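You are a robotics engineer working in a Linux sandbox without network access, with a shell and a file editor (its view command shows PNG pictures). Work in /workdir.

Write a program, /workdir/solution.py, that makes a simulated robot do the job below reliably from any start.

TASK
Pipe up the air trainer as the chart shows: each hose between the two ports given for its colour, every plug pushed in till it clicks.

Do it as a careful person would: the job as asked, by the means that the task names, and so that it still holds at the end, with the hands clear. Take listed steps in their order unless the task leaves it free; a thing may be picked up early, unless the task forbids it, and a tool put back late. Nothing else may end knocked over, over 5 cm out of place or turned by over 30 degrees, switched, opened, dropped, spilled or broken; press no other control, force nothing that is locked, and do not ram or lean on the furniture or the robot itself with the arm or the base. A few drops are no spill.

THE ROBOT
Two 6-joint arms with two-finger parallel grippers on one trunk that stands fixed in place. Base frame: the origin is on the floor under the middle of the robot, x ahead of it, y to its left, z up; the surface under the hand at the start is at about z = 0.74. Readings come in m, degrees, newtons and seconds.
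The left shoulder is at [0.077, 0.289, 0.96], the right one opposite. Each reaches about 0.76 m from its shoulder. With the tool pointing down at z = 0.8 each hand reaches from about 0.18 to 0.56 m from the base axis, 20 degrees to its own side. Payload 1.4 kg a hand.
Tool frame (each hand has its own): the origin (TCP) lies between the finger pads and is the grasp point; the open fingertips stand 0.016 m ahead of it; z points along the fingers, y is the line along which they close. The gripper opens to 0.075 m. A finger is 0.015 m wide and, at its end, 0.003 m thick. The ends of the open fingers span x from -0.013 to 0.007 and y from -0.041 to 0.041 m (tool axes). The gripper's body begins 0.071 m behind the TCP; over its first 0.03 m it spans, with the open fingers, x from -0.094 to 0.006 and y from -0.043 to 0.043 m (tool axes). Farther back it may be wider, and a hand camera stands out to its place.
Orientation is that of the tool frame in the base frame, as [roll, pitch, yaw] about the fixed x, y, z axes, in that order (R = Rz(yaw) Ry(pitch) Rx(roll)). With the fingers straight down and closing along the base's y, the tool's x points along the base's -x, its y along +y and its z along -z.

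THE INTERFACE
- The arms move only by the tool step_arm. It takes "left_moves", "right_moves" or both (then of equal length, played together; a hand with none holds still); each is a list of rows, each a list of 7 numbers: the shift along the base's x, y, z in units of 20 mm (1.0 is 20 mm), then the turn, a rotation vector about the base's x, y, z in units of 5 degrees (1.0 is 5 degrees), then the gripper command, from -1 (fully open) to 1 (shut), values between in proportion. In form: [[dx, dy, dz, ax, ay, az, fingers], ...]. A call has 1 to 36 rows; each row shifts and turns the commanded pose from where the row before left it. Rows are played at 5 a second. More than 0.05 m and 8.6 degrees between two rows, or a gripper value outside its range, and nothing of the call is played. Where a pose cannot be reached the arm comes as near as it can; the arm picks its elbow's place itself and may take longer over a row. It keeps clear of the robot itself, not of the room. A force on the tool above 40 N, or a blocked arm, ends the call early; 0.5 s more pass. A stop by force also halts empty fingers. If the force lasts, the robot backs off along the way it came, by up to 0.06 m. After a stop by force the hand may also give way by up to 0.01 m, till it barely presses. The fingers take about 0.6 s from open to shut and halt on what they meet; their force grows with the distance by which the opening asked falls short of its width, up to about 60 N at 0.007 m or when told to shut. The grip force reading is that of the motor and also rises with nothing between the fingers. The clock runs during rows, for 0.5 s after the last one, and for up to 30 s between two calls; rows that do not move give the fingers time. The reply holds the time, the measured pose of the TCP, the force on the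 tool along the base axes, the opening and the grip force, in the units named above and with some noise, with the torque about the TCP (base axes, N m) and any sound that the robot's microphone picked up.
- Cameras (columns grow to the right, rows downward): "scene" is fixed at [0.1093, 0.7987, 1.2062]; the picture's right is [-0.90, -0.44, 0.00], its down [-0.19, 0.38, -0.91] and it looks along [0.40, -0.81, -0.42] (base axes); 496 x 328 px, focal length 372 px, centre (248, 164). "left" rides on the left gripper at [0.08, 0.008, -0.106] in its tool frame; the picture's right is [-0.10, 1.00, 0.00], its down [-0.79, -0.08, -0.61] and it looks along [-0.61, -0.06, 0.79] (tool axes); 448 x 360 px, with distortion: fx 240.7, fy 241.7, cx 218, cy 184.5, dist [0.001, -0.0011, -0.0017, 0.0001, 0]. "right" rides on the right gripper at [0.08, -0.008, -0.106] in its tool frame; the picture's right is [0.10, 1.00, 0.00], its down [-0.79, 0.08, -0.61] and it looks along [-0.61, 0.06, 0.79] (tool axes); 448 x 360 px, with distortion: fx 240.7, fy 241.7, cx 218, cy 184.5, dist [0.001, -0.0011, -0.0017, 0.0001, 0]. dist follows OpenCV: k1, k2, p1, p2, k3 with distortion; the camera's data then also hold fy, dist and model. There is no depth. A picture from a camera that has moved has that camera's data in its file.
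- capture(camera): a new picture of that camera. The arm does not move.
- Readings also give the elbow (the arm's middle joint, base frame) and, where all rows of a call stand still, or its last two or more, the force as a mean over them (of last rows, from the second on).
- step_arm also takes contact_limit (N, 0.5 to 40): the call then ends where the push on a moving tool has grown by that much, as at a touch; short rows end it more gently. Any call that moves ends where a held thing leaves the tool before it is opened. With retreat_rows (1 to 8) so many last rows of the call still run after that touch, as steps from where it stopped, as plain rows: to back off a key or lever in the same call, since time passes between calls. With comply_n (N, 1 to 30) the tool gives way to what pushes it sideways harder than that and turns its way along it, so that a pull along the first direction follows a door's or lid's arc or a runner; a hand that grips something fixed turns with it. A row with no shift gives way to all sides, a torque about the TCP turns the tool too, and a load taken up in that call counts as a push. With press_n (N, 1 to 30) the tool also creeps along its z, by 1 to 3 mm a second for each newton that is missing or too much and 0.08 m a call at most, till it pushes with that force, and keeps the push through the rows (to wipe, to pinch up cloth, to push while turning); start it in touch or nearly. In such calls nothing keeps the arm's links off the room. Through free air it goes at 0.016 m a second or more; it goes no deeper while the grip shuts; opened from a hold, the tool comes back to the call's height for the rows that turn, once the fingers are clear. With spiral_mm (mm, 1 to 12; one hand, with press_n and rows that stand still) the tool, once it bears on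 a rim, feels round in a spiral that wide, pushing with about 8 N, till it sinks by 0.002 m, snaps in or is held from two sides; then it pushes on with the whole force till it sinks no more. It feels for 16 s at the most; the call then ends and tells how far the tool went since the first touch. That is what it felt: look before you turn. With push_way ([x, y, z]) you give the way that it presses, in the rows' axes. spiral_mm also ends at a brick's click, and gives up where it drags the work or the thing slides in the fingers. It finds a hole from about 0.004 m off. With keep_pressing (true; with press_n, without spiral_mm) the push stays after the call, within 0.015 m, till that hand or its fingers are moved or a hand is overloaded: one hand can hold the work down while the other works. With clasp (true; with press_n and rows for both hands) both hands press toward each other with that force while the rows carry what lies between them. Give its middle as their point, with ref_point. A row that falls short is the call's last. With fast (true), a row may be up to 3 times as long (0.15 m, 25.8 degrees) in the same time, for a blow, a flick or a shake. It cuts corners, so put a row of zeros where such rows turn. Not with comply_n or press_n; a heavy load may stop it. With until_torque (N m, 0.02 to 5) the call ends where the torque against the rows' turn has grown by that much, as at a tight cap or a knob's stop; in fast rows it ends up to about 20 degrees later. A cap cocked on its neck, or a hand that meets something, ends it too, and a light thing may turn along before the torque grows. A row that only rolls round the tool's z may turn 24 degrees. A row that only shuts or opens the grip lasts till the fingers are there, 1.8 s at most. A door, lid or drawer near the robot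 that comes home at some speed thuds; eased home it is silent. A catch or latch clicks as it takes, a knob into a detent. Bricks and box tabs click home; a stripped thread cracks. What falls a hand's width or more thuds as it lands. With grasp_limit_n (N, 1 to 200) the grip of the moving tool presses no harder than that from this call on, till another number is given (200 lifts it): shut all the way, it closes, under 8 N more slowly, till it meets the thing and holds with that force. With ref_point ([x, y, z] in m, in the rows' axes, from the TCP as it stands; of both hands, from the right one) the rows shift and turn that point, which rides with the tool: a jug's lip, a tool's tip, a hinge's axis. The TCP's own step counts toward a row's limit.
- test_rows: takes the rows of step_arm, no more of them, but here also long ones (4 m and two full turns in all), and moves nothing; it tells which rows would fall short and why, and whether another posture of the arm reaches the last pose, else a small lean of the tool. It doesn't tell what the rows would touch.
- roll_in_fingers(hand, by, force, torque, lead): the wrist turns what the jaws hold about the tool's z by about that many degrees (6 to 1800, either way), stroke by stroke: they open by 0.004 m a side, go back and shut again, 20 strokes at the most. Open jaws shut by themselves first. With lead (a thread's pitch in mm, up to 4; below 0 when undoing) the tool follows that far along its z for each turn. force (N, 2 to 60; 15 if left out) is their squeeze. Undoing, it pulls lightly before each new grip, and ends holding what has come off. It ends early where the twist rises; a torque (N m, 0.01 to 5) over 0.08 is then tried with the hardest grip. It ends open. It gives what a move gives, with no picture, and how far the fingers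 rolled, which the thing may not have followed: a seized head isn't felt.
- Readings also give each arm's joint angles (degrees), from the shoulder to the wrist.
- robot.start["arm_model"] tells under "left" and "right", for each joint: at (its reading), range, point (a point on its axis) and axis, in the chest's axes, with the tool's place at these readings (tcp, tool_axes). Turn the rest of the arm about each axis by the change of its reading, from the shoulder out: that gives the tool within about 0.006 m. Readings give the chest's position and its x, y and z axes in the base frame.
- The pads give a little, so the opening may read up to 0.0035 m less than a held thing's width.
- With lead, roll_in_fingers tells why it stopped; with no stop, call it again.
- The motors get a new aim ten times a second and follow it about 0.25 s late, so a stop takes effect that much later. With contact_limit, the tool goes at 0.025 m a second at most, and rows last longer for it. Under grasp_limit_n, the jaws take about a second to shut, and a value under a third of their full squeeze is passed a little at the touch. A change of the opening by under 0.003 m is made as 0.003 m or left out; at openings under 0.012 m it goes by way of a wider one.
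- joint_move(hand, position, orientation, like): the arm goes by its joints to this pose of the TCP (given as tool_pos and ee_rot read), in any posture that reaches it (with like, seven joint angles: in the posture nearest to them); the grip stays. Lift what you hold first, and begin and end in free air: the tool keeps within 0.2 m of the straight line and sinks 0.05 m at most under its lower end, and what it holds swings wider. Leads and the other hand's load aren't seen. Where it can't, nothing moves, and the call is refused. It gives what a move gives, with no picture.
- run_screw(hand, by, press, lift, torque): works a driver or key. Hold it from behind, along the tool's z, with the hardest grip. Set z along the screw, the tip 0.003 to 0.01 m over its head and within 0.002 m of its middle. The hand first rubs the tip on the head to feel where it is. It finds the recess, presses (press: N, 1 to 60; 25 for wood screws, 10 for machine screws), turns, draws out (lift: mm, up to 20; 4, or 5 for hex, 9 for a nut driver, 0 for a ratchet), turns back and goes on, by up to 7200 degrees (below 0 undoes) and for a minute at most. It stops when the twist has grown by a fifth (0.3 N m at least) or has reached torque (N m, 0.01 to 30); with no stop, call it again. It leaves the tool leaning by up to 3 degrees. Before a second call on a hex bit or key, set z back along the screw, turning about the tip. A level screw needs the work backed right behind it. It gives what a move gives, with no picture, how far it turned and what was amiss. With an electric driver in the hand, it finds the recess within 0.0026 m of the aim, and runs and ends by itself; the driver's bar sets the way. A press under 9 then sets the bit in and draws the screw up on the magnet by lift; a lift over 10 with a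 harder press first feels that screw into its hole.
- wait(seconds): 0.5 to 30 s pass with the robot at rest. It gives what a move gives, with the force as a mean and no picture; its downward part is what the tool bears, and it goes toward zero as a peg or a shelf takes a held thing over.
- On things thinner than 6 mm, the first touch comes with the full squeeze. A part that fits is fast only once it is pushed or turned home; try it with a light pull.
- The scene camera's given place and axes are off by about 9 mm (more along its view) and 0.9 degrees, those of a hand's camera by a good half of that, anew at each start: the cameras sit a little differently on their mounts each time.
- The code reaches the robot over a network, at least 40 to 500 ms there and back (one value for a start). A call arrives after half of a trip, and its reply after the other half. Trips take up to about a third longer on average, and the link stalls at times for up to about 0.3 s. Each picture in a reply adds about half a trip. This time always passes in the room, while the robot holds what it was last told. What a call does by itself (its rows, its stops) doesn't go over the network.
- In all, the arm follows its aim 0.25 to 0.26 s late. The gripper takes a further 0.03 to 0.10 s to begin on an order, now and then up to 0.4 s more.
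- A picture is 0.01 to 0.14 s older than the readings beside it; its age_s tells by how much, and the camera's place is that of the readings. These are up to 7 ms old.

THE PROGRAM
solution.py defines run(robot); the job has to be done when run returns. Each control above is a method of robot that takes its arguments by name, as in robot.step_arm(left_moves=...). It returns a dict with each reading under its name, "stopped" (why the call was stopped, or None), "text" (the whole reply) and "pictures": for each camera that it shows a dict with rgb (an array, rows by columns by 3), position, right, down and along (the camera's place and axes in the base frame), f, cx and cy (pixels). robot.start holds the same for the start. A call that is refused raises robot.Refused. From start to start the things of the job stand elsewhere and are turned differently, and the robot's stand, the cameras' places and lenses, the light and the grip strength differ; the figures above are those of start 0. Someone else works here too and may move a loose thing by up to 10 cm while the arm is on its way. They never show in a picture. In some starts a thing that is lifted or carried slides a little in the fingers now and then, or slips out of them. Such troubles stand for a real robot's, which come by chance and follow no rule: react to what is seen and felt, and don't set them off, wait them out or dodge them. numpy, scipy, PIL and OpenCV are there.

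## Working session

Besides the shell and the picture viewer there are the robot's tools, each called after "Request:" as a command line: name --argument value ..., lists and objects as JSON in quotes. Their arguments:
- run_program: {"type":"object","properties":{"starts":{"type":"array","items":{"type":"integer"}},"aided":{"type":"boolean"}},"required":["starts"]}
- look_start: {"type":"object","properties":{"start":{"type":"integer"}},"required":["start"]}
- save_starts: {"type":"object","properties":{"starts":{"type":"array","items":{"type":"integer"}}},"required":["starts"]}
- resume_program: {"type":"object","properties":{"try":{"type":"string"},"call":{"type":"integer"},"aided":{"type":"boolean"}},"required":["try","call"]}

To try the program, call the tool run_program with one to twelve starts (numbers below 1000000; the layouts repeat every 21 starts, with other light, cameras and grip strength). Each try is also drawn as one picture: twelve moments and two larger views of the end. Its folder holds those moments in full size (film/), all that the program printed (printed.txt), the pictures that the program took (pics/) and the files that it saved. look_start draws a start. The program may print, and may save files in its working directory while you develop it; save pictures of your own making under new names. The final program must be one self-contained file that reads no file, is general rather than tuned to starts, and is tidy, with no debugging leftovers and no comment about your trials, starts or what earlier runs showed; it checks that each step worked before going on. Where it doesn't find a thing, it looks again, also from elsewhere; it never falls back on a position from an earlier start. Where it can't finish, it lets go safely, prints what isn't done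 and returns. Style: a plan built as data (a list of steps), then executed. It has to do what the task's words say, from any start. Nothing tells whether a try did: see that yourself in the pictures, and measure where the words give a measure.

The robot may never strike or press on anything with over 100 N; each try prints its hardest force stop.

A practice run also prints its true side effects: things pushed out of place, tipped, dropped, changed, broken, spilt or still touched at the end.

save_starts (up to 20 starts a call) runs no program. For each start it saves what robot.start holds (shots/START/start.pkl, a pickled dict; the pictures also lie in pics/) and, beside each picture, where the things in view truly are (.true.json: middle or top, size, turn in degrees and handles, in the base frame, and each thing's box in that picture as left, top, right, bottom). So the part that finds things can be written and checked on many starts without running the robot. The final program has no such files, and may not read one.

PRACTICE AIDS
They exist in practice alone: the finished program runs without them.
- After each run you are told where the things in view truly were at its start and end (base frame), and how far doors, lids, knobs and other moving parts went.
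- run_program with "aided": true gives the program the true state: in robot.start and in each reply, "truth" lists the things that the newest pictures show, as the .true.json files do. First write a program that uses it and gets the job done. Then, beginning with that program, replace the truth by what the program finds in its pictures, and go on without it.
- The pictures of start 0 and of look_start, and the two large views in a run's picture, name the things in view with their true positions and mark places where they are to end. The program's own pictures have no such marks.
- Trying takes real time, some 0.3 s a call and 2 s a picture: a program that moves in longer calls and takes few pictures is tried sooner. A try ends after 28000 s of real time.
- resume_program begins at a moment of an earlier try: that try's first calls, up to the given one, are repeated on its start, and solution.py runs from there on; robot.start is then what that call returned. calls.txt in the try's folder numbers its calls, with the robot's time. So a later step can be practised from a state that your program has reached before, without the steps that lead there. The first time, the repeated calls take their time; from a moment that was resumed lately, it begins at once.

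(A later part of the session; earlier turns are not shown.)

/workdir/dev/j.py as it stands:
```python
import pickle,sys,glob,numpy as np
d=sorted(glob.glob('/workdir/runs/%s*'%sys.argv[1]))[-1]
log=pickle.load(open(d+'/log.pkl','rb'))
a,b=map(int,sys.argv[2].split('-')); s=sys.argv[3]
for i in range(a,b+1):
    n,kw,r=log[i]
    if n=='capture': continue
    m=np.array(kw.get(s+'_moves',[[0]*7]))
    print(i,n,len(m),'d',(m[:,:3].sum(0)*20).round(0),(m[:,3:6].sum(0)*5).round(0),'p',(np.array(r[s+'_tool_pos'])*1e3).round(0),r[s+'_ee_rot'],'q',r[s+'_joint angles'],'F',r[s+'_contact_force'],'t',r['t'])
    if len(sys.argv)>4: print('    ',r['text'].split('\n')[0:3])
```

```bash
cd /workdir && python3 dev/sum.py 021 | cut -c1-260; python3 dev/feel.py 021 | cut -c1-200
```

```text
== 021_start12

 18 pick_up red: L t5a66 R t12a54 |63 pl.....T[0.5,0.1,-4.0]p.p...T-9.0 |92 prp*p |104 pl..T[-2.1,-2.3,-3.3]p.p...T-9.9 |127 prp*p
 140 pick_up blue: R t2a62 L t17a54 |224 pl.....T[1.0,1.3,-3.8]p...T-9.6 |247 pr*p |259 pl....T[0.3,0.3,-3.7]p...T-8.0 |284 prp*p
 298 pick_up yellow: L t3a55 R t21a54 |345 pl.......T[1.1,0.7,-3.4]p...T-8.4 |373 prp*p |386 pl....T[0.2,0.2,-3.3]p...T-8.8 |410 prp*p
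 423 pick_up green: R t8a66 L t18a54 |471 pl.....T[1.5,0.9,-3.2]p.p.p...T-9.6 |504 prp*p |516 pl...T[-1.4,1.7,-3.8]p...T-8.5 |536 prp*p [551 882s real 3288]
== 021_start15

 22 pick_up red: L t6a66 R t21a54 |86 pl......T[0.2,0.7,-4.3]p...T-7.5 |114 prp*p |126 pl....T[-0.8,-0.8,-4.4]p...T-8.4 |148 prp*p
 159 pick_up blue: R t3a54 L t17a54 |219 pl......T[0.6,0.8,-2.9]p.p.p...T-8.6 |253 prp*p |264 pl......T[0.2,0.5,-3.8]p...T-9.2 |294 pr*p
 302 pick_up yellow: L t6a66 R t19a54 |369 pl..T[-1.1,-3.2,-3.9]p...T-8.3 |387 prpp*p |402 pl....T[0.2,0.6,-4.2]p...T-9.6 |425 prp*p
 439 pick_up green: R t7a54 L t20a54 |500 pl...T[0.7,0.5,-3.1]p...T-8.7 |519 prp*p |532 pl....T[-0.8,1.4,-3.3]p...T-8.6 |557 prp*p [570 851s real 3117]
== 021_start22

 18 pick_up red: L t11a58 R t15a54 |71 pl....T[-1.4,1.9,-3.0]p.p.p.p...T-9.4 |104 prp*p |115 pl..T[-2.2,-2.2,-3.9]p.p...T-8.6 |139 prp*p
 151 pick_up blue: R t3a54 L t14a54 |215 pl.....T[-0.1,-0.4,-4.2]p...T-8.4 |240 prp*p |253 pl.....T[0.9,-0.3,-3.3]p.p...T-8.8 |282 prp*p
 293 pick_up yellow: L t7a54 R t16a54 |343 pl......T[-0.3,-1.2,-4.3]p...T-8.9 |372 prp*p |386 pl..T[-0.8,1.1,-4.1]p.p...T-7.9 |409 prp*p
 421 pick_up green: R t4a54 L t13a54 |475 pl.....T[0.1,-0.1,-3.9]p.p.p...T-8.6 |506 prppp*p !522:! play ["right hand out of reach, approached as far as the arm  |523 pl...T[-3.1,3.1,-4.4]p.p...T-8.1 |550 prp*p [562 1108s real 3932]
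== 021_start24

 18 pick_up red: L t8a66 R t17a54 |76 pl.....T[1.4,-0.8,-3.5]p.p.p.p...F4.8.........F[1.4,-3.6,-0.3]...T[-0.0,0.9,-3.7]p.p...T-9.5 |157 prp*p |170 pl....T[-0.6,-0.8,-4.4]p...T-8.3 |194 prp*p
 208 pick_up blue: R t4a58 L t15a54 |269 pl..T[-0.8,-3.0,-3.8]p...T-8.7 |290 prp*p |304 pl....T[1.6,-0.7,-4.5]p...T-8.6 |327 prp*p
 340 pick_up yellow:
   X 342 fetch the yellow plug does not lie as expected
   
 342 pick_up yellow: L t4a54 R t15a54 |405 pl....T[-0.6,-2.0,-3.7]p...T-8.9 |426 prp*p |440 pl....T[0.6,-0.1,-3.0]p...T-9.2 |465 pr*p
 477 pick_up green: R t4a54 L t15a54 |535 pl....T[-0.4,-0.6,-3.6]p...T-8.3 |560 prp*p |572 pl....T[1.1,-0.4,-3.5]p.p.p...T-7.8 |602 prp*p [615 895s real 3184]
021_start12
    80 l  PILOT T -4.8,-0.2^(-6,-1) -1.1, 3.6 (-3, 3) -0.4, 0.4v(-1,-0)  0.1, 0.4v(-1,-1)  0.2, 0.5v(-1,-1)
   115 r on OUT T -4.0, 1.5 (-3, 3) -3.1,-0.4v(-1,-0)
   238 r lve IN T -5.7,-1.7 (-7,-1) -1.6,-3.6 (-2,-2) -0.4,-0.8 (-3, 1)  0.9,-0.6 (-0, 1)  1.6,-0.4v( 1, 1)
   275 l pply A T -3.2, 1.3^(-2, 1) -1.3, 2.5 (-1, 2) -0.5, 0.3v( 1,-1)  0.0, 0.4v( 1,-1)
   364 r ve OUT T -4.5,-2.7^(-5,-2) -4.0,-1.4 (-4,-0) -2.6,-3.0 (-3,-2) -2.7,-2.3 (-3,-1) -1.8,-0.5 (-2, 1) -0.6, 1.0 (-2, 3)  1.2,-0.6v( 0, 1)
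   401 l der IN T -4.5,-0.4^(-4,-1) -2.2, 1.5 (-2, 1)  0.1, 0.3v( 0, 0)  0.0, 0.3v( 0, 0)
   489 r ton IN T -3.9,-1.4^(-5,-1) -0.1, 2.2 (-1, 2)  0.4,-0.0 (-1, 1)  1.7,-0.2v( 1,-1)  1.7,-0.3v( 1, 0)
   527 l pply B T -4.1,-0.9^(-3,-1) -2.2, 0.4v(-1, 0) -2.2, 0.4v(-1, 1)
021_start15
   105 l  PILOT T -4.6, 1.6^(-4, 1) -2.3, 2.9 (-2, 2) -2.0, 2.7 (-2, 2) -2.1, 2.0 (-2, 0) -0.8, 0.3v(-1,-1) -0.4, 0.6v(-1,-1)
   139 r on OUT T -4.9, 0.4^(-4, 0) -2.0,-0.3v(-1,-0) -1.2,-0.0v( 0, 0) -1.1,-0.1v( 0, 0)
   238 r lve IN T -5.8,-0.6^(-6, 0) -1.1,-2.9^(-1,-2) -0.7,-2.4^(-0,-1) -0.7,-1.3^(-1,-1)  1.1,-0.1 ( 1, 1)  1.0,-0.1v( 2, 1)
   285 l pply A T -4.5,-0.7^(-4,-1) -0.9, 4.5 (-0, 4) -0.9, 3.0 (-1, 2) -0.6, 0.0 (-0,-1) -0.2, 0.7v( 1,-1) -0.2, 0.5v( 1,-1)
   378 r ve OUT T -4.6, 0.4^(-3, 1) -3.3,-0.6v(-1, 0)
   416 l der IN T -4.8,-1.1^(-5,-1) -2.1, 1.5 (-2, 1) -0.5, 0.6v(-1,-1) -0.2, 0.6v( 0, 0)
   510 r ton IN T -5.6, 0.3^(-6, 0) -2.0, 0.6 (-2, 1)  0.9,-0.1v( 0, 0)
   548 l pply B T -4.1, 0.9^(-3, 0) -1.9, 2.9 (-1, 2) -1.6, 0.4v(-1,-1) -1.5, 0.6v(-1,-1)
021_start22
    86 l  PILOT T -5.6,-0.2 (-3,-1) -5.0, 1.7 (-3, 1) -2.6, 2.6 (-1, 2) -2.3, 0.2v( 0, 0)
   127 r on OUT T -5.8,-0.6^(-3,-0) -3.1,-0.3v(-1,-0)
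   231 r lve IN T -4.8,-0.5^(-4, 0) -3.2,-2.1 (-3,-2) -2.7,-1.9 (-2,-1) -1.2, 0.3 (-1, 1) -0.4,-0.1v( 1, 1)
   270 l pply A T -4.0, 1.0^(-6, 0) -2.2, 2.8 (-4, 2) -2.3, 1.5 (-4, 0) -1.2, 1.2 (-3, 0)  0.9, 0.3v(-1,-1)
   363 r ve OUT T -5.9,-1.9^(-6,-2) -2.1,-2.9 (-2,-3) -1.9,-3.0 (-2,-3) -1.7,-0.0 (-2, 1) -1.5,-0.6v(-1, 0) -1.2,-0.4v(-1, 0)
   397 l der IN T -3.6,-0.0^(-2,-0) -1.3, 0.4v( 0, 0)
   491 r ton IN T -4.7,-0.5 (-4,-0) -3.4, 0.6 (-3, 1) -1.7, 1.3 (-1, 2) -0.1,-0.2v( 1,-1)  0.0,-0.1v( 1, 0)
   538 l pply B T -5.2,-0.2^(-1,-1) -4.5, 0.4v( 0, 0) -4.4, 0.4v( 0, 0)
021_start24
    91 l  PILOT T -5.3,-0.1^(-6,-1) -0.8, 0.9 (-1,-0)  1.1, 0.7v( 0, 0)  1.4, 0.5v( 1,-1)  1.5, 0.6v( 1,-1)
   132 l  PILOT F -8.1, 2.5^(-9, 2) -7.1, 3.3 (-7, 2) -7.6, 1.3 (-8,-0) -5.9, 1.4 (-6,-0) -5.3, 1.8 (-6, 1) -2.6,-2.3 (-2,-3)  0.9,-1.8 ( 0,-3)  3.7,-1.1 ( 2,-2)
   145 l  PILOT T -0.3, 0.2^(-1,-1) -0.7, 0.6v(-1,-1)
   185 r on OUT T -4.9,-0.5^(-4,-0) -2.9,-1.2 (-2,-1) -1.1,-0.4v( 0, 0) -1.0,-0.2v( 0, 0)
   281 r lve IN T -5.3,-0.5^(-2, 0) -3.1,-0.4v( 0, 0)
   318 l pply A T -5.1, 0.6^(-6, 0)  1.5, 0.4v( 1,-1)  1.7, 0.5v( 1,-1)  1.7, 0.5v( 1,-1)
   417 r ve OUT T -5.7, 0.1^(-4, 1) -2.9,-4.2 (-2,-3) -1.5,-3.0 (-0,-1) -2.0,-0.5v(-1, 1)
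   456 l der IN T -4.1,-2.0 (-3,-2) -2.0, 0.2 (-1, 0) -0.4, 0.1 ( 0, 0)  0.5, 0.3v( 1, 1)
   551 r ton IN T -5.9,-0.8^(-6,-0) -3.4, 0.8 (-3, 1) -0.8,-0.2v( 0, 0) -0.7,-0.2v( 0, 0)
   587 l pply B T -4.2,-0.4^(-4,-1)  0.4, 0.2 ( 0, 0)  1.0, 0.4v( 1,-1)  1.1, 0.4v( 1,-0)
```

View /workdir/runs/021_start22/film.png

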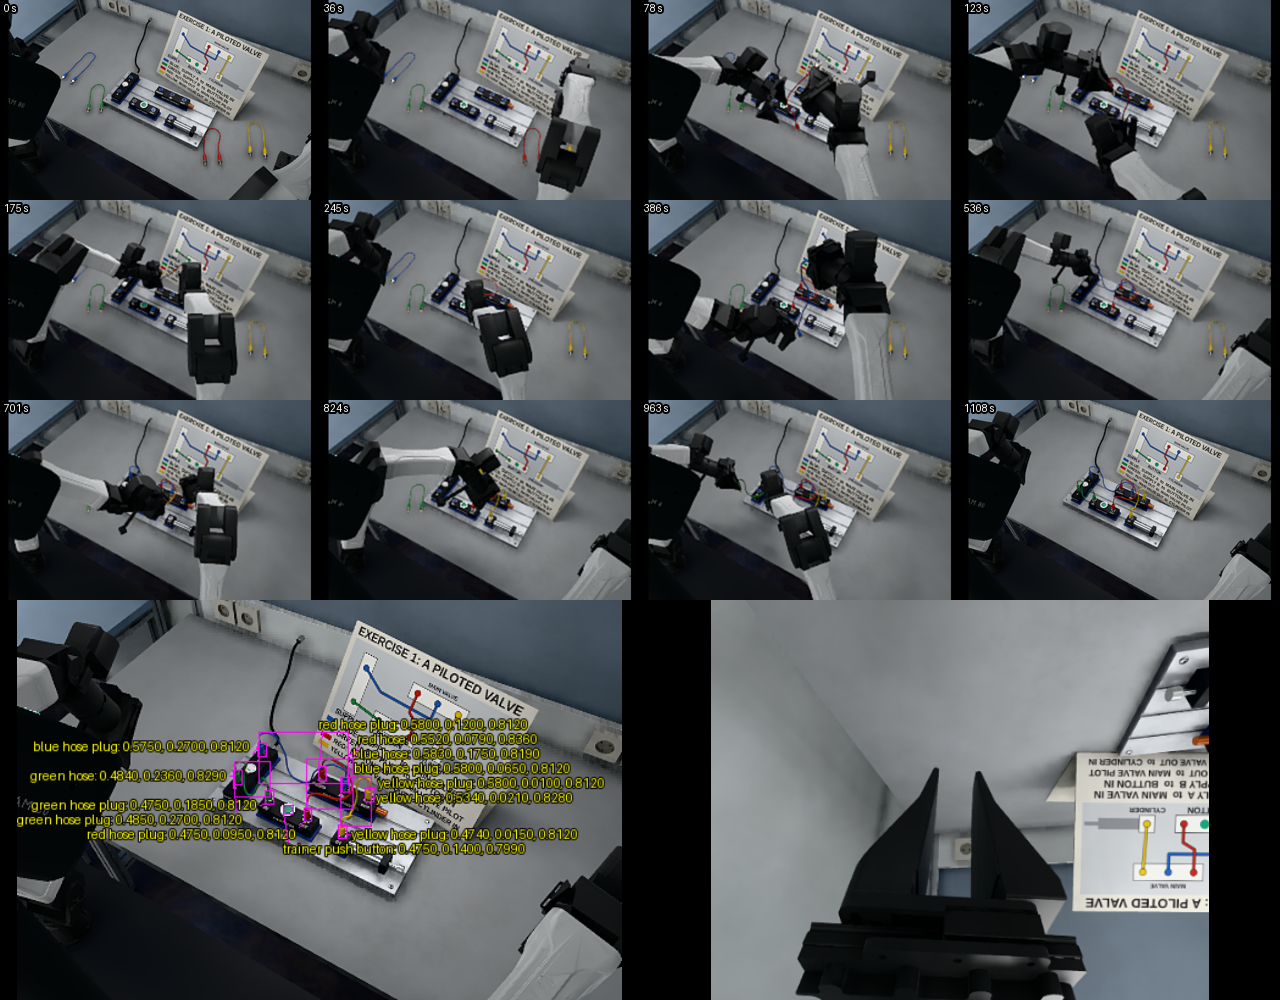

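```bash
cd /workdir && awk '$1>=505 && $1<=524' runs/021_start22/trace.txt | cut -c1-230 | grep -v sight; python3 dev/j.py 021_start22 506-523 right | cut -c1-200; echo; awk '$1>=338 && $1<=352' runs/021_start24/trace.txt | cut -c1-230
```

```text
505 993s < sink [right button IN] = True L(403 292 896 t1 a54 g13.4) R(474 187 819 t6 a54 g13.1) <474 184 818 t4> <403 290 895 t1>
506 995s < plug_in  = None L(403 292 896 t1 a54 g13.4) <475 184 818 t2> <403 290 895 t1>
506 995s > press_home green button IN
512 1004s < straddle [right green button IN] = P(478 186 793 az0 el0) L(403 292 896 t1 a54 g13.4) <475 185 818 t1> <403 289 895 t1>
513 1006s < close_on [right green] = None L(403 292 896 t1 a54 g13.1) R(478 187 819 t0 a46 g13.1) <476 185 818 t1> <403 289 895 t1>
514 1009s      push [471.3, 178.0, 820.0] F [1.8, 3.3, 15.3] <475 184 817 t2> <403 289 895 t1>
515 1011s      push [474.4, 180.0, 826.5] F [3.0, 5.9, 5.7] <475 184 817 t3> <403 289 895 t1>
515 1011s < push [right] = None L(403 292 896 t1 a54 g13.1) R(478 184 815 t4 a46 g13.1) <475 184 817 t3> <403 289 895 t1>
516 1015s      push [468.8, 174.8, 812.1] F [0.4, 2.0, 20.8] <475 184 817 t2> <403 289 895 t1>
517 1017s      push [473.9, 179.9, 824.2] F [0.2, 2.6, 9.1] <475 184 817 t3> <403 289 895 t1>
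517 1017s < push [right] = None L(403 292 896 t1 a54 g13.1) R(478 184 813 t5 a46 g12.8) <475 184 817 t3> <403 289 895 t1>
518 1021s      push [470.2, 176.3, 811.2] F [3.3, 6.5, 22.6] <476 185 816 t3> <403 289 895 t1>
519 1024s      push [475.5, 180.7, 824.1] F [-0.1, 3.2, 9.9] <475 185 816 t1> <403 289 895 t1>
519 1024s < push [right] = None L(403 292 896 t1 a54 g13.1) R(479 184 812 t2 a46 g12.8) <475 185 816 t1> <403 289 895 t1>
520 1027s    ! play ['heard: snap'] 
520 1027s      push [467.4, 176.8, 807.5] F [0.5, -0.1, 21.7] <475 185 812 t1> <403 289 895 t1>
521 1030s      push [471.9, 182.3, 820.1] F [3.7, 3.9, 10.7] <474 185 812 t2> <403 289 895 t1>
521 1030s < push [right] = None L(403 292 896 t1 a54 g13.1) R(476 186 809 t4 a46 g12.8) <474 185 812 t2> <403 289 895 t1>
522 1032s    ! play ["right hand out of reach, approached as far as the arm can: row 1 (row 1: the arm can't take that pose from this posture; short by 0.0 m and 3.0 degree"] 
523 1034s < press_home  = None L(403 292 896 t1 a54 g13.1) <475 185 812 t2> <403 289 895 t1>
523 1034s > plug_in green supply B
523 1034s < approach [left supply B] = -40 L(403 292 896 t1 a54 g13.1) <475 185 812 t2> <403 289 895 t1>
506 step_arm 3 d [0. 0. 0.] [0. 0. 0.] p [468. 178. 829.] [177.7, 59.2, -140.7] q [51.1, 52.5, 0.0, 82.3, -13.7, 97.8, 6.1] F [-2.3, -2.7, 0.1] t 995.1
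507 step_arm 5 d [7. 7. 9.] [-8.  9.  0.] p [477. 184. 839.] [179.6, 47.4, -138.9] q [50.5, 59.6, 0.0, 57.8, 15.6, 96.5, 6.3] F [-8.8, -9.7, 0.5] t 997.1
508 step_arm 2 d [-2.  1. -2.] [ 0.  1. -0.] p [475. 184. 836.] [178.8, 46.7, -139.5] q [50.5, 59.8, 0.0, 57.7, 16.1, 96.0, 6.9] F [-0.2, 1.1, 2.8] t 998.6
510 step_arm 2 d [-2.  3.  2.] [ 1. -0.  0.] p [470. 184. 831.] [178.4, 46.2, -139.8] q [50.7, 59.8, 0.0, 58.5, 15.8, 96.0, 7.3] F [4.1, 5.7, -0.8] t 1001.3
511 step_arm 2 d [3. 3. 7.] [ 1. -1.  0.] p [472. 186. 834.] [178.1, 46.7, -139.9] q [50.7, 59.8, 0.0, 58.1, 15.7, 95.8, 7.3] F [4.4, 4.9, -2.8] t 1002.7
512 step_arm 2 d [1. 1. 3.] [ 0. -1.  0.] p [473. 185. 836.] [177.7, 47.0, -140.1] q [50.5, 59.6, 0.0, 58.4, 15.3, 95.5, 7.3] F [0.5, 1.8, -4.2] t 1004.2
513 step_arm 3 d [0. 0. 0.] [0. 0. 0.] p [472. 187. 836.] [177.6, 47.2, -140.0] q [50.6, 59.5, 0.0, 58.5, 15.0, 95.4, 7.2] F [8.0, 9.6, 0.1] t 1006.0
514 step_arm 11 d [-42. -55. -67.] [-13.  11.   0.] p [469. 181. 826.] [176.5, 47.4, -140.4] q [50.2, 58.1, 0.0, 63.8, 10.7, 94.3, 7.2] F [1.8, 3.3, 15.3] t 1009.2
515 step_arm 4 d [37. 41. 47.] [ 13. -11.  -0.] p [472. 183. 833.] [175.9, 50.3, -140.9] q [50.2, 56.6, 0.0, 67.1, 6.0, 94.5, 7.0] F [3.0, 5.9, 5.7] t 1011.1
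516 step_arm 14 d [-59. -70. -71.] [-19.  16.   1.] p [467. 178. 818.] [176.4, 46.7, -140.0] q [50.1, 58.4, 0.0, 64.8, 10.2, 93.8, 6.9] F [0.4, 2.0, 20.8] t 1015.0
517 step_arm 6 d [57. 67. 63.] [ 19. -16.  -1.] p [472. 182. 830.] [175.9, 51.3, -140.4] q [50.2, 56.2, 0.0, 69.0, 3.5, 94.2, 6.6] F [0.2, 2.6, 9.1] t 1017.2
518 step_arm 15 d [-53. -62. -59.] [-20.  18.   0.] p [468. 179. 817.] [177.1, 43.8, -139.1] q [50.0, 61.2, 0.0, 57.8, 17.2, 93.4, 6.6] F [3.3, 6.5, 22.6] t 1021.2
519 step_arm 6 d [54. 63. 58.] [ 18. -16.  -1.] p [473. 183. 830.] [176.2, 48.2, -140.1] q [50.0, 58.5, 0.0, 62.7, 10.6, 93.7, 6.7] F [-0.1, 3.2, 9.9] t 1023.5
520 step_arm 13 d [-60. -66. -64.] [-19.  13.   2.] p [465. 180. 813.] [179.4, 46.6, -137.7] q [50.9, 59.2, 0.0, 64.1, 10.3, 95.7, 5.9] F [0.5, -0.1, 21.7] t 1027.1
521 step_arm 6 d [57. 66. 60.] [ 19. -17.  -1.] p [470. 185. 826.] [179.2, 51.3, -138.4] q [51.1, 57.0, 0.0, 68.3, 3.7, 96.6, 6.0] F [3.7, 3.9, 10.7] t 1029.5
522 step_arm 3 d [0. 0. 0.] [0. 0. 0.] p [470. 186. 829.] [179.0, 51.5, -138.6] q [51.1, 56.8, 0.0, 68.2, 3.7, 96.6, 6.1] F [-0.2, -1.6, 1.3] t 1031.8
523 step_arm 6 d [-26. -20. 126.] [ 3. -1. -0.] p [442. 157. 936.] [176.9, 55.1, -140.3] q [51.4, 37.2, 0.0, 80.6, 7.3, 96.5, 6.7] F [-0.1, -1.0, -3.3] t 1034.0

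338 489s      push [572.6, 129.4, 824.7] F [3.5, -2.3, 12.9] <580 -85 813 t1> <575 120 812 t1>
338 489s < push [left] = None L(576 126 810 t2 a26 g13.0) <580 -85 813 t1> <575 120 812 t1>
340 492s < press_home  = None  <580 -85 813 t1> <575 120 812 t1>
340 492s > fetch yellow
340 492s > pick_up yellow
342 495s   sight right 0.80 387 ok [-0.8, 2.1, -1.9] [-1.  -0.2  0.7] left [-0.6, 0.4, -2.7] [ 0.  -0.2 -0.2]
342 495s X pick_up the yellow plug does not lie as expected  <527 -455 747 t90> <547 -482 747 t90>
342 495s X fetch the yellow plug does not lie as expected  <527 -455 747 t90> <547 -482 747 t90>
342 495s > fetch yellow
342 495s > pick_up yellow
349 505s      touch_down [534.6, -455.8, 771.8] F [4.1, -0.9, -2.2] <527 -455 747 t90> <547 -482 747 t90>
350 506s      touch_down [536.5, -456.9, 769.3] F [-6.3, 2.1, -0.6] <527 -455 747 t90> <547 -482 747 t90>
351 508s      touch_down [536.4, -456.7, 757.8] F [0.3, -0.4, 1.9] <527 -455 747 t90> <547 -482 747 t90>
352 510s < close_on [right yellow] = None R(529 -455 747 t90 a100 g13.0) <524 -451 747 t90> <547 -482 747 t90>
```

Request:
run_program --starts '[113,220,326,434,541,647,753,860,968,1075,1181,1287]' --aided true

```text
start 113: the program did not end by itself; ended at 395 s after 252 calls; force stops 1, the hardest at 43 N; side effects: air blue hose a is still touched; air blue hose b is still touched; air blue hose is still touched; picture: runs/022_start113/film.png
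truly, at the start (base frame, m): blue hose middle [0.505, 0.441, 0.743]; blue hose plug middle [0.405, 0.501, 0.747], turned -107.0 degrees; blue hose plug middle [0.389, 0.447, 0.747], turned -107.0 degrees; green hose middle [0.433, 0.303, 0.743]; green hose plug middle [0.354, 0.283, 0.747], turned -69.0 degrees; green hose plug middle [0.374, 0.231, 0.747], turned -70.0 degrees; red hose middle [0.58, -0.269, 0.743]; red hose plug middle [0.506, -0.214, 0.747], turned -109.0 degrees; red hose plug middle [0.488, -0.268, 0.747], turned -109.0 degrees; yellow hose middle [0.416, -0.231, 0.743]; yellow hose plug middle [0.326, -0.212, 0.747], turned -85.0 degrees; yellow hose plug middle [0.331, -0.268, 0.747], turned -85.0 degrees; trainer push button middle [0.475, 0.09, 0.799], slid to -0.0 (shut 0.0, open 0.004)
truly, at the end (base frame, m): blue hose middle [0.568, 0.136, 0.881]; blue hose plug middle [0.578, 0.015, 0.826], turned -117.0 degrees; blue hose plug middle [0.529, 0.203, 0.9], turned 19.0 degrees; green hose middle [0.433, 0.303, 0.743]; green hose plug middle [0.354, 0.283, 0.747], turned -69.0 degrees; green hose plug middle [0.374, 0.231, 0.747], turned -70.0 degrees; red hose middle [0.554, 0.032, 0.841]; red hose plug middle [0.58, 0.07, 0.812], turned -50.0 degrees; red hose plug middle [0.475, 0.045, 0.812], turned -44.0 degrees; yellow hose middle [0.416, -0.231, 0.743]; yellow hose plug middle [0.326, -0.212, 0.747], turned -85.0 degrees; yellow hose plug middle [0.331, -0.268, 0.747], turned -85.0 degrees; trainer push button middle [0.475, 0.09, 0.799], slid to -0.0 (shut 0.0, open 0.004); piping chart middle [0.796, -0.03, 0.873], turned -102.0 degrees
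truly, parts that move: trainer push button slides from 0 (shut) to 4 (open) mm: -0 at the start, -0 to -0 on the way, -0 at the end

start 220: the program did not end by itself; ended at 600 s after 416 calls; force stops 0; side effects: air blue hose a is still touched; air blue hose b is still touched; picture: runs/022_start220/film.png
truly, at the start (base frame, m): blue hose middle [0.477, 0.4, 0.743]; blue hose plug middle [0.383, 0.469, 0.747], turned -112.0 degrees; blue hose plug middle [0.361, 0.417, 0.747], turned -112.0 degrees; green hose middle [0.46, 0.272, 0.743]; green hose plug middle [0.405, 0.343, 0.747], turned -124.0 degrees; green hose plug middle [0.374, 0.296, 0.747], turned -124.0 degrees; red hose middle [0.427, -0.258, 0.743]; red hose plug middle [0.356, -0.198, 0.747], turned -113.0 degrees; red hose plug middle [0.336, -0.251, 0.747], turned -112.0 degrees; yellow hose middle [0.439, -0.385, 0.743]; yellow hose plug middle [0.361, -0.336, 0.747], turned -105.0 degrees; yellow hose plug middle [0.347, -0.39, 0.747], turned -105.0 degrees; trainer push button middle [0.475, 0.04, 0.799], slid to -0.0 (shut 0.0, open 0.004)
truly, at the end (base frame, m): blue hose middle [0.573, 0.078, 0.872]; blue hose plug middle [0.579, -0.039, 0.829], turned -120.0 degrees; blue hose plug middle [0.538, 0.147, 0.901], turned 19.0 degrees; green hose middle [0.46, 0.272, 0.743]; green hose plug middle [0.405, 0.343, 0.747], turned -124.0 degrees; green hose plug middle [0.374, 0.296, 0.747], turned -124.0 degrees; red hose middle [0.531, 0.007, 0.824]; red hose plug middle [0.475, -0.005, 0.813], turned -136.0 degrees; red hose plug middle [0.58, 0.02, 0.812], turned -50.0 degrees; yellow hose middle [0.439, -0.385, 0.743]; yellow hose plug middle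 [0.361, -0.336, 0.747], turned -105.0 degrees; yellow hose plug middle [0.347, -0.39, 0.747], turned -105.0 degrees; trainer push button middle [0.475, 0.04, 0.799], slid to -0.0 (shut 0.0, open 0.004); piping chart middle [0.792, -0.068, 0.873], turned -99.0 degrees
truly, parts that move: trainer push button slides from 0 (shut) to 4 (open) mm: -0 at the start, -0 to -0 on the way, -0 at the end
the red plug does not lie as expected
an arm was stopped on its way
the red plug did not go into button OUT

start 326: the program ran to its end; ended at 871 s after 558 calls; force stops 0; side effects: none; picture: runs/022_start326/film.png
truly, at the start (base frame, m): blue hose middle [0.439, 0.418, 0.743]; blue hose plug middle [0.324, 0.397, 0.747], turned -66.0 degrees; blue hose plug middle [0.347, 0.346, 0.747], turned -66.0 degrees; green hose middle [0.497, 0.304, 0.743]; green hose plug middle [0.408, 0.294, 0.747], turned -65.0 degrees; green hose plug middle [0.432, 0.243, 0.747], turned -65.0 degrees; red hose middle [0.448, -0.262, 0.743]; red hose plug middle [0.355, -0.278, 0.747], turned -58.0 degrees; red hose plug middle [0.385, -0.326, 0.747], turned -59.0 degrees; yellow hose middle [0.584, -0.449, 0.743]; yellow hose plug middle [0.495, -0.423, 0.747], turned -89.0 degrees; yellow hose plug middle [0.496, -0.479, 0.747], turned -89.0 degrees; trainer push button middle [0.475, 0.04, 0.799], slid to -0.0 (shut 0.0, open 0.004)
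truly, at the end (base frame, m): blue hose middle [0.59, 0.075, 0.819]; blue hose plug middle [0.58, -0.035, 0.813], turned -95.0 degrees; blue hose plug middle [0.575, 0.17, 0.812], turned -23.0 degrees; green hose middle [0.519, 0.12, 0.872]; green hose plug middle [0.485, 0.17, 0.812], turned -131.0 degrees; green hose plug middle [0.475, 0.085, 0.812], turned -167.0 degrees; red hose middle [0.533, 0.007, 0.825]; red hose plug middle [0.475, -0.005, 0.812], turned -139.0 degrees; red hose plug middle [0.58, 0.02, 0.812], turned -50.0 degrees; yellow hose middle [0.534, -0.078, 0.83]; yellow hose plug middle [0.58, -0.09, 0.812], turned -118.0 degrees; yellow hose plug middle [0.475, -0.085, 0.812], turned -40.0 degrees; trainer push button middle [0.475, 0.04, 0.799], slid to -0.0 (shut 0.0, open 0.004)
truly, parts that move: trainer push button slides from 0 (shut) to 4 (open) mm: -0 at the start, -0 to -0 on the way, -0 at the end
558 871s real 3028

start 434: the program did not end by itself; ended at 757 s after 528 calls; force stops 0; side effects: air green hose a is still touched; picture: runs/022_start434/film.png
truly, at the start (base frame, m): blue hose middle [0.435, 0.441, 0.743]; blue hose plug middle [0.323, 0.41, 0.747], turned -61.0 degrees; blue hose plug middle [0.35, 0.361, 0.747], turned -61.0 degrees; green hose middle [0.402, 0.24, 0.743]; green hose plug middle [0.336, 0.273, 0.747], turned -119.0 degrees; green hose plug middle [0.31, 0.224, 0.747], turned -119.0 degrees; red hose middle [0.609, -0.295, 0.743]; red hose plug middle [0.519, -0.275, 0.747], turned -84.0 degrees; red hose plug middle [0.525, -0.331, 0.747], turned -84.0 degrees; yellow hose middle [0.461, -0.374, 0.743]; yellow hose plug middle [0.376, -0.34, 0.747],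 turned -94.0 degrees; yellow hose plug middle [0.371, -0.396, 0.747], turned -94.0 degrees; trainer push button middle [0.475, 0.04, 0.799], slid to -0.0 (shut 0.0, open 0.004)
truly, at the end (base frame, m): blue hose middle [0.602, 0.074, 0.829]; blue hose plug middle [0.58, -0.035, 0.812], turned -108.0 degrees; blue hose plug middle [0.574, 0.17, 0.812], turned -13.0 degrees; green hose middle [0.519, 0.133, 0.883]; green hose plug middle [0.478, 0.171, 0.857], turned -139.0 degrees; green hose plug middle [0.475, 0.085, 0.812], turned -138.0 degrees; red hose middle [0.551, -0.011, 0.829]; red hose plug middle [0.58, 0.02, 0.812], turned -53.0 degrees; red hose plug middle [0.475, -0.005, 0.812], turned -34.0 degrees; yellow hose middle [0.553, -0.054, 0.871]; yellow hose plug middle [0.474, -0.085, 0.812], turned -39.0 degrees; yellow hose plug middle [0.58, -0.09, 0.812], turned -28.0 degrees; trainer push button middle [0.475, 0.04, 0.799], slid to -0.0 (shut 0.0, open 0.004); piping chart middle [0.832, -0.091, 0.873], turned -86.0 degrees
truly, parts that move: trainer push button slides from 0 (shut) to 4 (open) mm: -0 at the start, -0 to -0 on the way, -0 at the end

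start 541: the program ran to its end; ended at 911 s after 601 calls; force stops 0; side effects: none; picture: runs/022_start541/film.png
truly, at the start (base frame, m): blue hose middle [0.428, 0.425, 0.743]; blue hose plug middle [0.32, 0.383, 0.747], turned -55.0 degrees; blue hose plug middle [0.352, 0.337, 0.747], turned -55.0 degrees; green hose middle [0.541, 0.308, 0.743]; green hose plug middle [0.466, 0.353, 0.747], turned -107.0 degrees; green hose plug middle [0.45, 0.299, 0.747], turned -107.0 degrees; red hose middle [0.574, -0.199, 0.743]; red hose plug middle [0.478, -0.192, 0.747], turned -63.0 degrees; yellow hose middle [0.538, -0.35, 0.743]; yellow hose plug middle [0.448, -0.372, 0.747], turned -58.0 degrees; yellow hose plug middle [0.478, -0.42, 0.747], turned -58.0 degrees; trainer push button middle [0.475, 0.09, 0.799], slid to -0.0 (shut 0.0, open 0.004)
truly, at the end (base frame, m): blue hose middle [0.605, 0.113, 0.835]; blue hose plug middle [0.574, 0.22, 0.813], turned -141.0 degrees; blue hose plug middle [0.58, 0.015, 0.812], turned -138.0 degrees; green hose middle [0.521, 0.177, 0.87]; green hose plug middle [0.485, 0.22, 0.812], turned -131.0 degrees; green hose plug middle [0.475, 0.135, 0.812], turned -141.0 degrees; red hose middle [0.55, 0.027, 0.833]; red hose plug middle [0.58, 0.07, 0.812], turned -50.0 degrees; red hose plug middle [0.475, 0.045, 0.812], turned -50.0 degrees; yellow hose middle [0.532, -0.053, 0.825]; yellow hose plug middle [0.58, -0.04, 0.812], turned -82.0 degrees; yellow hose plug middle [0.475, -0.035, 0.812], turned -66.0 degrees; trainer push button middle [0.475, 0.09, 0.799], slid to -0.0 (shut 0.0, open 0.004)
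truly, parts that move: trainer push button slides from 0 (shut) to 4 (open) mm: -0 at the start, -0 to -0 on the way, -0 at the end
the fingers met something above the table
the fingers met something above the table
the fingers met something above the table
the fingers met something above the table
the fingers met something above the table
601 911s real 3352

start 647: the program did not end by itself; ended at 499 s after 302 calls; force stops 0; side effects: air yellow hose a is still touched; picture: runs/022_start647/film.png
truly, at the start (base frame, m): blue hose middle [0.434, 0.37, 0.743]; blue hose plug middle [0.331, 0.397, 0.747], turned -106.0 degrees; blue hose plug middle [0.316, 0.343, 0.747], turned -106.0 degrees; green hose middle [0.487, 0.319, 0.743]; green hose plug middle [0.398, 0.324, 0.747], turned -75.0 degrees; green hose plug middle [0.413, 0.27, 0.747], turned -75.0 degrees; red hose middle [0.631, -0.255, 0.743]; red hose plug middle [0.538, -0.241, 0.747], turned -77.0 degrees; red hose plug middle [0.551, -0.296, 0.747], turned -77.0 degrees; yellow hose middle [0.61, -0.37, 0.743]; yellow hose plug middle [0.519, -0.352, 0.747], turned -84.0 degrees; yellow hose plug middle [0.525, -0.408, 0.747], turned -84.0 degrees; trainer push button middle [0.475, 0.04, 0.799], slid to -0.0 (shut 0.0, open 0.004)
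truly, at the end (base frame, m): blue hose middle [0.575, 0.074, 0.822]; blue hose plug middle [0.575, 0.17, 0.812], turned -34.0 degrees; green hose middle [0.495, 0.313, 0.743]; green hose plug middle [0.41, 0.33, 0.747], turned -80.0 degrees; green hose plug middle [0.412, 0.27, 0.747], turned -77.0 degrees; red hose middle [0.554, -0.016, 0.832]; red hose plug middle [0.58, 0.02, 0.812], turned -54.0 degrees; red hose plug middle [0.475, -0.005, 0.812], turned -32.0 degrees; yellow hose middle [0.382, 0.002, 1.025]; yellow hose plug middle [0.419, -0.031, 1.147], turned 124.0 degrees; yellow hose plug middle [0.375, 0.022, 0.872], turned -75.0 degrees; trainer push button middle [0.475, 0.04, 0.799], slid to -0.0 (shut 0.0, open 0.004)
truly, parts that move: trainer push button slides from 0 (shut) to 4 (open) mm: -0 at the start, -0 to -0 on the way, -0 at the end

start 753: the program ran to its end; ended at 821 s after 574 calls; force stops 0; side effects: none; picture: runs/022_start753/film.png
truly, at the start (base frame, m): blue hose middle [0.48, 0.334, 0.743]; blue hose plug middle [0.377, 0.389, 0.747], turned -105.0 degrees; blue hose plug middle [0.363, 0.335, 0.747], turned -105.0 degrees; green hose middle [0.521, 0.263, 0.744]; green hose plug middle [0.453, 0.322, 0.747], turned -114.0 degrees; green hose plug middle [0.43, 0.266, 0.747], turned -114.0 degrees; red hose middle [0.553, -0.306, 0.743]; red hose plug middle [0.48, -0.249, 0.747], turned -110.0 degrees; red hose plug middle [0.461, -0.302, 0.747], turned -110.0 degrees; yellow hose middle [0.545, -0.43, 0.743]; yellow hose plug middle [0.455, -0.411, 0.747], turned -84.0 degrees; yellow hose plug middle [0.46, -0.467, 0.747], turned -84.0 degrees; trainer push button middle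 [0.475, 0.04, 0.799], slid to -0.0 (shut 0.0, open 0.004)
truly, at the end (base frame, m): blue hose middle [0.589, 0.076, 0.82]; blue hose plug middle [0.58, -0.035, 0.813], turned -120.0 degrees; blue hose plug middle [0.575, 0.17, 0.812], turned 7.0 degrees; green hose middle [0.518, 0.127, 0.875]; green hose plug middle [0.485, 0.17, 0.812], turned -129.0 degrees; green hose plug middle [0.475, 0.085, 0.812], turned -138.0 degrees; red hose middle [0.555, -0.021, 0.84]; red hose plug middle [0.58, 0.02, 0.812], turned -51.0 degrees; red hose plug middle [0.475, -0.005, 0.812], turned -45.0 degrees; yellow hose middle [0.535, -0.079, 0.828]; yellow hose plug middle [0.58, -0.09, 0.812], turned -120.0 degrees; yellow hose plug middle [0.475, -0.085, 0.812], turned -34.0 degrees; trainer push button middle [0.475, 0.04, 0.799], slid to -0.0 (shut 0.0, open 0.004)
truly, parts that move: trainer push button slides from 0 (shut) to 4 (open) mm: -0 at the start, -0 to -0 on the way, -0 at the end
the green plug does not lie as expected
the fingers met something above the table
574 821s real 3063

start 860: the program ran to its end; ended at 923 s after 569 calls; force stops 1, the hardest at 47 N; side effects: none; picture: runs/022_start860/film.png
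truly, at the start (base frame, m): blue hose middle [0.47, 0.369, 0.743]; blue hose plug middle [0.36, 0.408, 0.747], turned -96.0 degrees; blue hose plug middle [0.354, 0.352, 0.747], turned -96.0 degrees; green hose middle [0.425, 0.285, 0.743]; green hose plug middle [0.337, 0.301, 0.747], turned -82.0 degrees; green hose plug middle [0.345, 0.246, 0.747], turned -82.0 degrees; red hose middle [0.487, -0.258, 0.743]; red hose plug middle [0.393, -0.262, 0.747], turned -65.0 degrees; red hose plug middle [0.417, -0.313, 0.747], turned -65.0 degrees; yellow hose middle [0.512, -0.368, 0.743]; yellow hose plug middle [0.42, -0.371, 0.747], turned -71.0 degrees; yellow hose plug middle [0.438, -0.424, 0.747], turned -71.0 degrees; trainer push button middle [0.475, 0.04, 0.799], slid to -0.0 (shut 0.0, open 0.004)
truly, at the end (base frame, m): blue hose middle [0.584, 0.077, 0.819]; blue hose plug middle [0.58, -0.034, 0.813], turned -95.0 degrees; blue hose plug middle [0.575, 0.17, 0.812], turned 4.0 degrees; green hose middle [0.514, 0.123, 0.88]; green hose plug middle [0.485, 0.17, 0.812], turned -136.0 degrees; green hose plug middle [0.475, 0.085, 0.812], turned -139.0 degrees; red hose middle [0.555, -0.015, 0.831]; red hose plug middle [0.475, -0.005, 0.812], turned -50.0 degrees; yellow hose middle [0.534, -0.075, 0.829]; yellow hose plug middle [0.58, -0.09, 0.812], turned -120.0 degrees; yellow hose plug middle [0.475, -0.085, 0.812], turned -16.0 degrees; trainer push button middle [0.475, 0.04, 0.799], slid to -0.0 (shut 0.0, open 0.004)
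truly, parts that move: trainer push button slides from 0 (shut) to 4 (open) mm: -0 at the start, -0 to -0 on the way, -0 at the end
an arm was stopped on its way
an arm was stopped on its way
569 923s real 3138

start 968: the program ran to its end; ended at 820 s after 512 calls; force stops 0; side effects: none; picture: runs/022_start968/film.png
truly, at the start (base frame, m): blue hose middle [0.551, 0.393, 0.743]; blue hose plug middle [0.439, 0.425, 0.747], turned -92.0 degrees; blue hose plug middle [0.437, 0.369, 0.747], turned -92.0 degrees; green hose middle [0.413, 0.279, 0.743]; green hose plug middle [0.33, 0.313, 0.747], turned -94.0 degrees; green hose plug middle [0.326, 0.257, 0.747], turned -94.0 degrees; red hose plug middle [0.481, -0.24, 0.747], turned -65.0 degrees; red hose plug middle [0.505, -0.291, 0.747], turned -65.0 degrees; yellow hose middle [0.405, -0.375, 0.743]; yellow hose plug middle [0.315, -0.394, 0.747], turned -61.0 degrees; yellow hose plug middle [0.342, -0.443, 0.747], turned -61.0 degrees; trainer push button middle [0.475, 0.04, 0.799], slid to -0.0 (shut 0.0, open 0.004)
truly, at the end (base frame, m): blue hose middle [0.585, 0.077, 0.82]; blue hose plug middle [0.58, -0.035, 0.812], turned -111.0 degrees; blue hose plug middle [0.575, 0.17, 0.812], turned 5.0 degrees; green hose middle [0.516, 0.122, 0.876]; green hose plug middle [0.484, 0.17, 0.812], turned -129.0 degrees; green hose plug middle [0.475, 0.085, 0.812], turned -166.0 degrees; red hose middle [0.552, -0.024, 0.836]; red hose plug middle [0.58, 0.02, 0.812], turned -51.0 degrees; red hose plug middle [0.475, -0.005, 0.812], turned -47.0 degrees; yellow hose middle [0.549, -0.059, 0.879]; yellow hose plug middle [0.475, -0.085, 0.812], turned -14.0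 degrees; yellow hose plug middle [0.58, -0.09, 0.813], turned -34.0 degrees; trainer push button middle [0.475, 0.04, 0.799], slid to -0.0 (shut 0.0, open 0.004)
truly, parts that move: trainer push button slides from 0 (shut) to 4 (open) mm: -0 at the start, -0 to -0 on the way, -0 at the end
512 820s real 3044

start 1075: the program did not end by itself; ended at 647 s after 413 calls; force stops 0; side effects: air yellow hose a is still touched; air yellow hose b is still touched; picture: runs/022_start1075/film.png
truly, at the start (base frame, m): blue hose middle [0.433, 0.413, 0.743]; blue hose plug middle [0.321, 0.448, 0.747], turned -94.0 degrees; blue hose plug middle [0.318, 0.392, 0.747], turned -94.0 degrees; green hose middle [0.407, 0.23, 0.743]; green hose plug middle [0.334, 0.217, 0.747], turned -82.0 degrees; green hose plug middle [0.342, 0.162, 0.747], turned -82.0 degrees; red hose middle [0.572, -0.264, 0.743]; red hose plug middle [0.478, -0.263, 0.747], turned -75.0 degrees; red hose plug middle [0.499, -0.315, 0.747], turned -73.0 degrees; yellow hose middle [0.462, -0.353, 0.743]; yellow hose plug middle [0.405, -0.282, 0.747], turned -124.0 degrees; yellow hose plug middle [0.373, -0.328, 0.747], turned -124.0 degrees; trainer push button middle [0.475, 0.04, 0.799], slid to -0.0 (shut 0.0, open 0.004)
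truly, at the end (base frame, m): blue hose middle [0.588, 0.076, 0.821]; blue hose plug middle [0.58, -0.035, 0.812], turned -122.0 degrees; blue hose plug middle [0.575, 0.17, 0.812], turned 5.0 degrees; green hose middle [0.407, 0.23, 0.743]; green hose plug middle [0.334, 0.217, 0.747], turned -82.0 degrees; green hose plug middle [0.342, 0.162, 0.747], turned -82.0 degrees; red hose middle [0.554, -0.017, 0.832]; red hose plug middle [0.58, 0.02, 0.813], turned -44.0 degrees; red hose plug middle [0.475, -0.005, 0.812], turned -44.0 degrees; yellow hose middle [0.52, -0.069, 0.946]; yellow hose plug middle [0.427, -0.078, 0.897], turned -7.0 degrees; yellow hose plug middle [0.576, -0.095, 0.854], turned -34.0 degrees; trainer push button middle [0.475, 0.04, 0.799], slid to -0.0 (shut 0.0, open 0.004); piping chart middle [0.792, 0.002, 0.873], turned -93.0 degrees
truly, parts that move: trainer push button slides from 0 (shut) to 4 (open) mm: -0 at the start, -0 to -0 on the way, -0 at the end

start 1181: the program ran to its end; ended at 949 s after 542 calls; force stops 0; side effects: none; picture: runs/022_start1181/film.png
truly, at the start (base frame, m): blue hose middle [0.636, 0.47, 0.743]; blue hose plug middle [0.52, 0.458, 0.747], turned -70.0 degrees; blue hose plug middle [0.539, 0.405, 0.747], turned -70.0 degrees; green hose middle [0.49, 0.253, 0.743]; green hose plug middle [0.415, 0.286, 0.747], turned -105.0 degrees; green hose plug middle [0.398, 0.24, 0.747], turned -106.0 degrees; red hose middle [0.608, -0.286, 0.743]; red hose plug middle [0.524, -0.251, 0.747], turned -95.0 degrees; red hose plug middle [0.519, -0.306, 0.747], turned -95.0 degrees; yellow hose middle [0.462, -0.312, 0.743]; yellow hose plug middle [0.394, -0.246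, 0.747], turned -111.0 degrees; yellow hose plug middle [0.374, -0.298, 0.747], turned -111.0 degrees; trainer push button middle [0.475, 0.04, 0.799], slid to -0.0 (shut 0.0, open 0.004)
truly, at the end (base frame, m): blue hose middle [0.579, 0.074, 0.819]; blue hose plug middle [0.58, -0.035, 0.812], turned -104.0 degrees; blue hose plug middle [0.574, 0.17, 0.812], turned -38.0 degrees; green hose middle [0.526, 0.134, 0.857]; green hose plug middle [0.485, 0.17, 0.813], turned -131.0 degrees; green hose plug middle [0.475, 0.085, 0.812], turned -140.0 degrees; red hose middle [0.55, -0.011, 0.829]; red hose plug middle [0.58, 0.02, 0.812], turned -52.0 degrees; red hose plug middle [0.475, -0.005, 0.812], turned -26.0 degrees; yellow hose middle [0.549, -0.057, 0.877]; yellow hose plug middle [0.475, -0.085, 0.812], turned -34.0 degrees; yellow hose plug middle [0.58, -0.09, 0.812], turned -33.0 degrees; trainer push button middle [0.475, 0.04, 0.799], slid to -0.0 (shut 0.0, open 0.004)
truly, parts that move: trainer push button slides from 0 (shut) to 4 (open) mm: -0 at the start, -0 to -0 on the way, -0 at the end
542 949s real 3281

start 1287: the program ran to its end; ended at 1075 s after 670 calls; force stops 0; side effects: none; picture: runs/022_start1287/film.png
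truly, at the start (base frame, m): blue hose middle [0.62, 0.416, 0.743]; blue hose plug middle [0.521, 0.479, 0.747], turned -108.0 degrees; blue hose plug middle [0.503, 0.426, 0.747], turned -109.0 degrees; green hose middle [0.438, 0.251, 0.743]; green hose plug middle [0.358, 0.278, 0.747], turned -98.0 degrees; green hose plug middle [0.349, 0.223, 0.747], turned -99.0 degrees; red hose middle [0.626, -0.288, 0.743]; red hose plug middle [0.541, -0.254, 0.747], turned -94.0 degrees; red hose plug middle [0.537, -0.31, 0.747], turned -94.0 degrees; yellow hose middle [0.505, -0.388, 0.743]; yellow hose plug middle [0.429, -0.336, 0.747], turned -107.0 degrees; yellow hose plug middle [0.413, -0.389, 0.747], turned -107.0 degrees; trainer push button middle [0.475, 0.04, 0.799], slid to -0.0 (shut 0.0, open 0.004)
truly, at the end (base frame, m): blue hose middle [0.59, 0.076, 0.819]; blue hose plug middle [0.58, -0.034, 0.814], turned -123.0 degrees; blue hose plug middle [0.575, 0.17, 0.812], turned 5.0 degrees; green hose middle [0.522, 0.123, 0.863]; green hose plug middle [0.485, 0.17, 0.812], turned -129.0 degrees; green hose plug middle [0.475, 0.085, 0.812], turned 178.0 degrees; red hose middle [0.554, -0.014, 0.831]; red hose plug middle [0.58, 0.02, 0.812], turned -53.0 degrees; red hose plug middle [0.475, -0.005, 0.812], turned -23.0 degrees; yellow hose middle [0.547, -0.068, 0.889]; yellow hose plug middle [0.474, -0.085, 0.812], turned 11.0 degrees; yellow hose plug middle [0.58, -0.09, 0.813], turned -37.0 degrees; trainer push button middle [0.475, 0.04, 0.799], slid to -0.0 (shut 0.0, open 0.004)
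truly, parts that move: trainer push button slides from 0 (shut) to 4 (open) mm: -0 at the start, -0 to -0 on the way, -0 at the end
the fingers met something above the table
670 1074s real 4017
```

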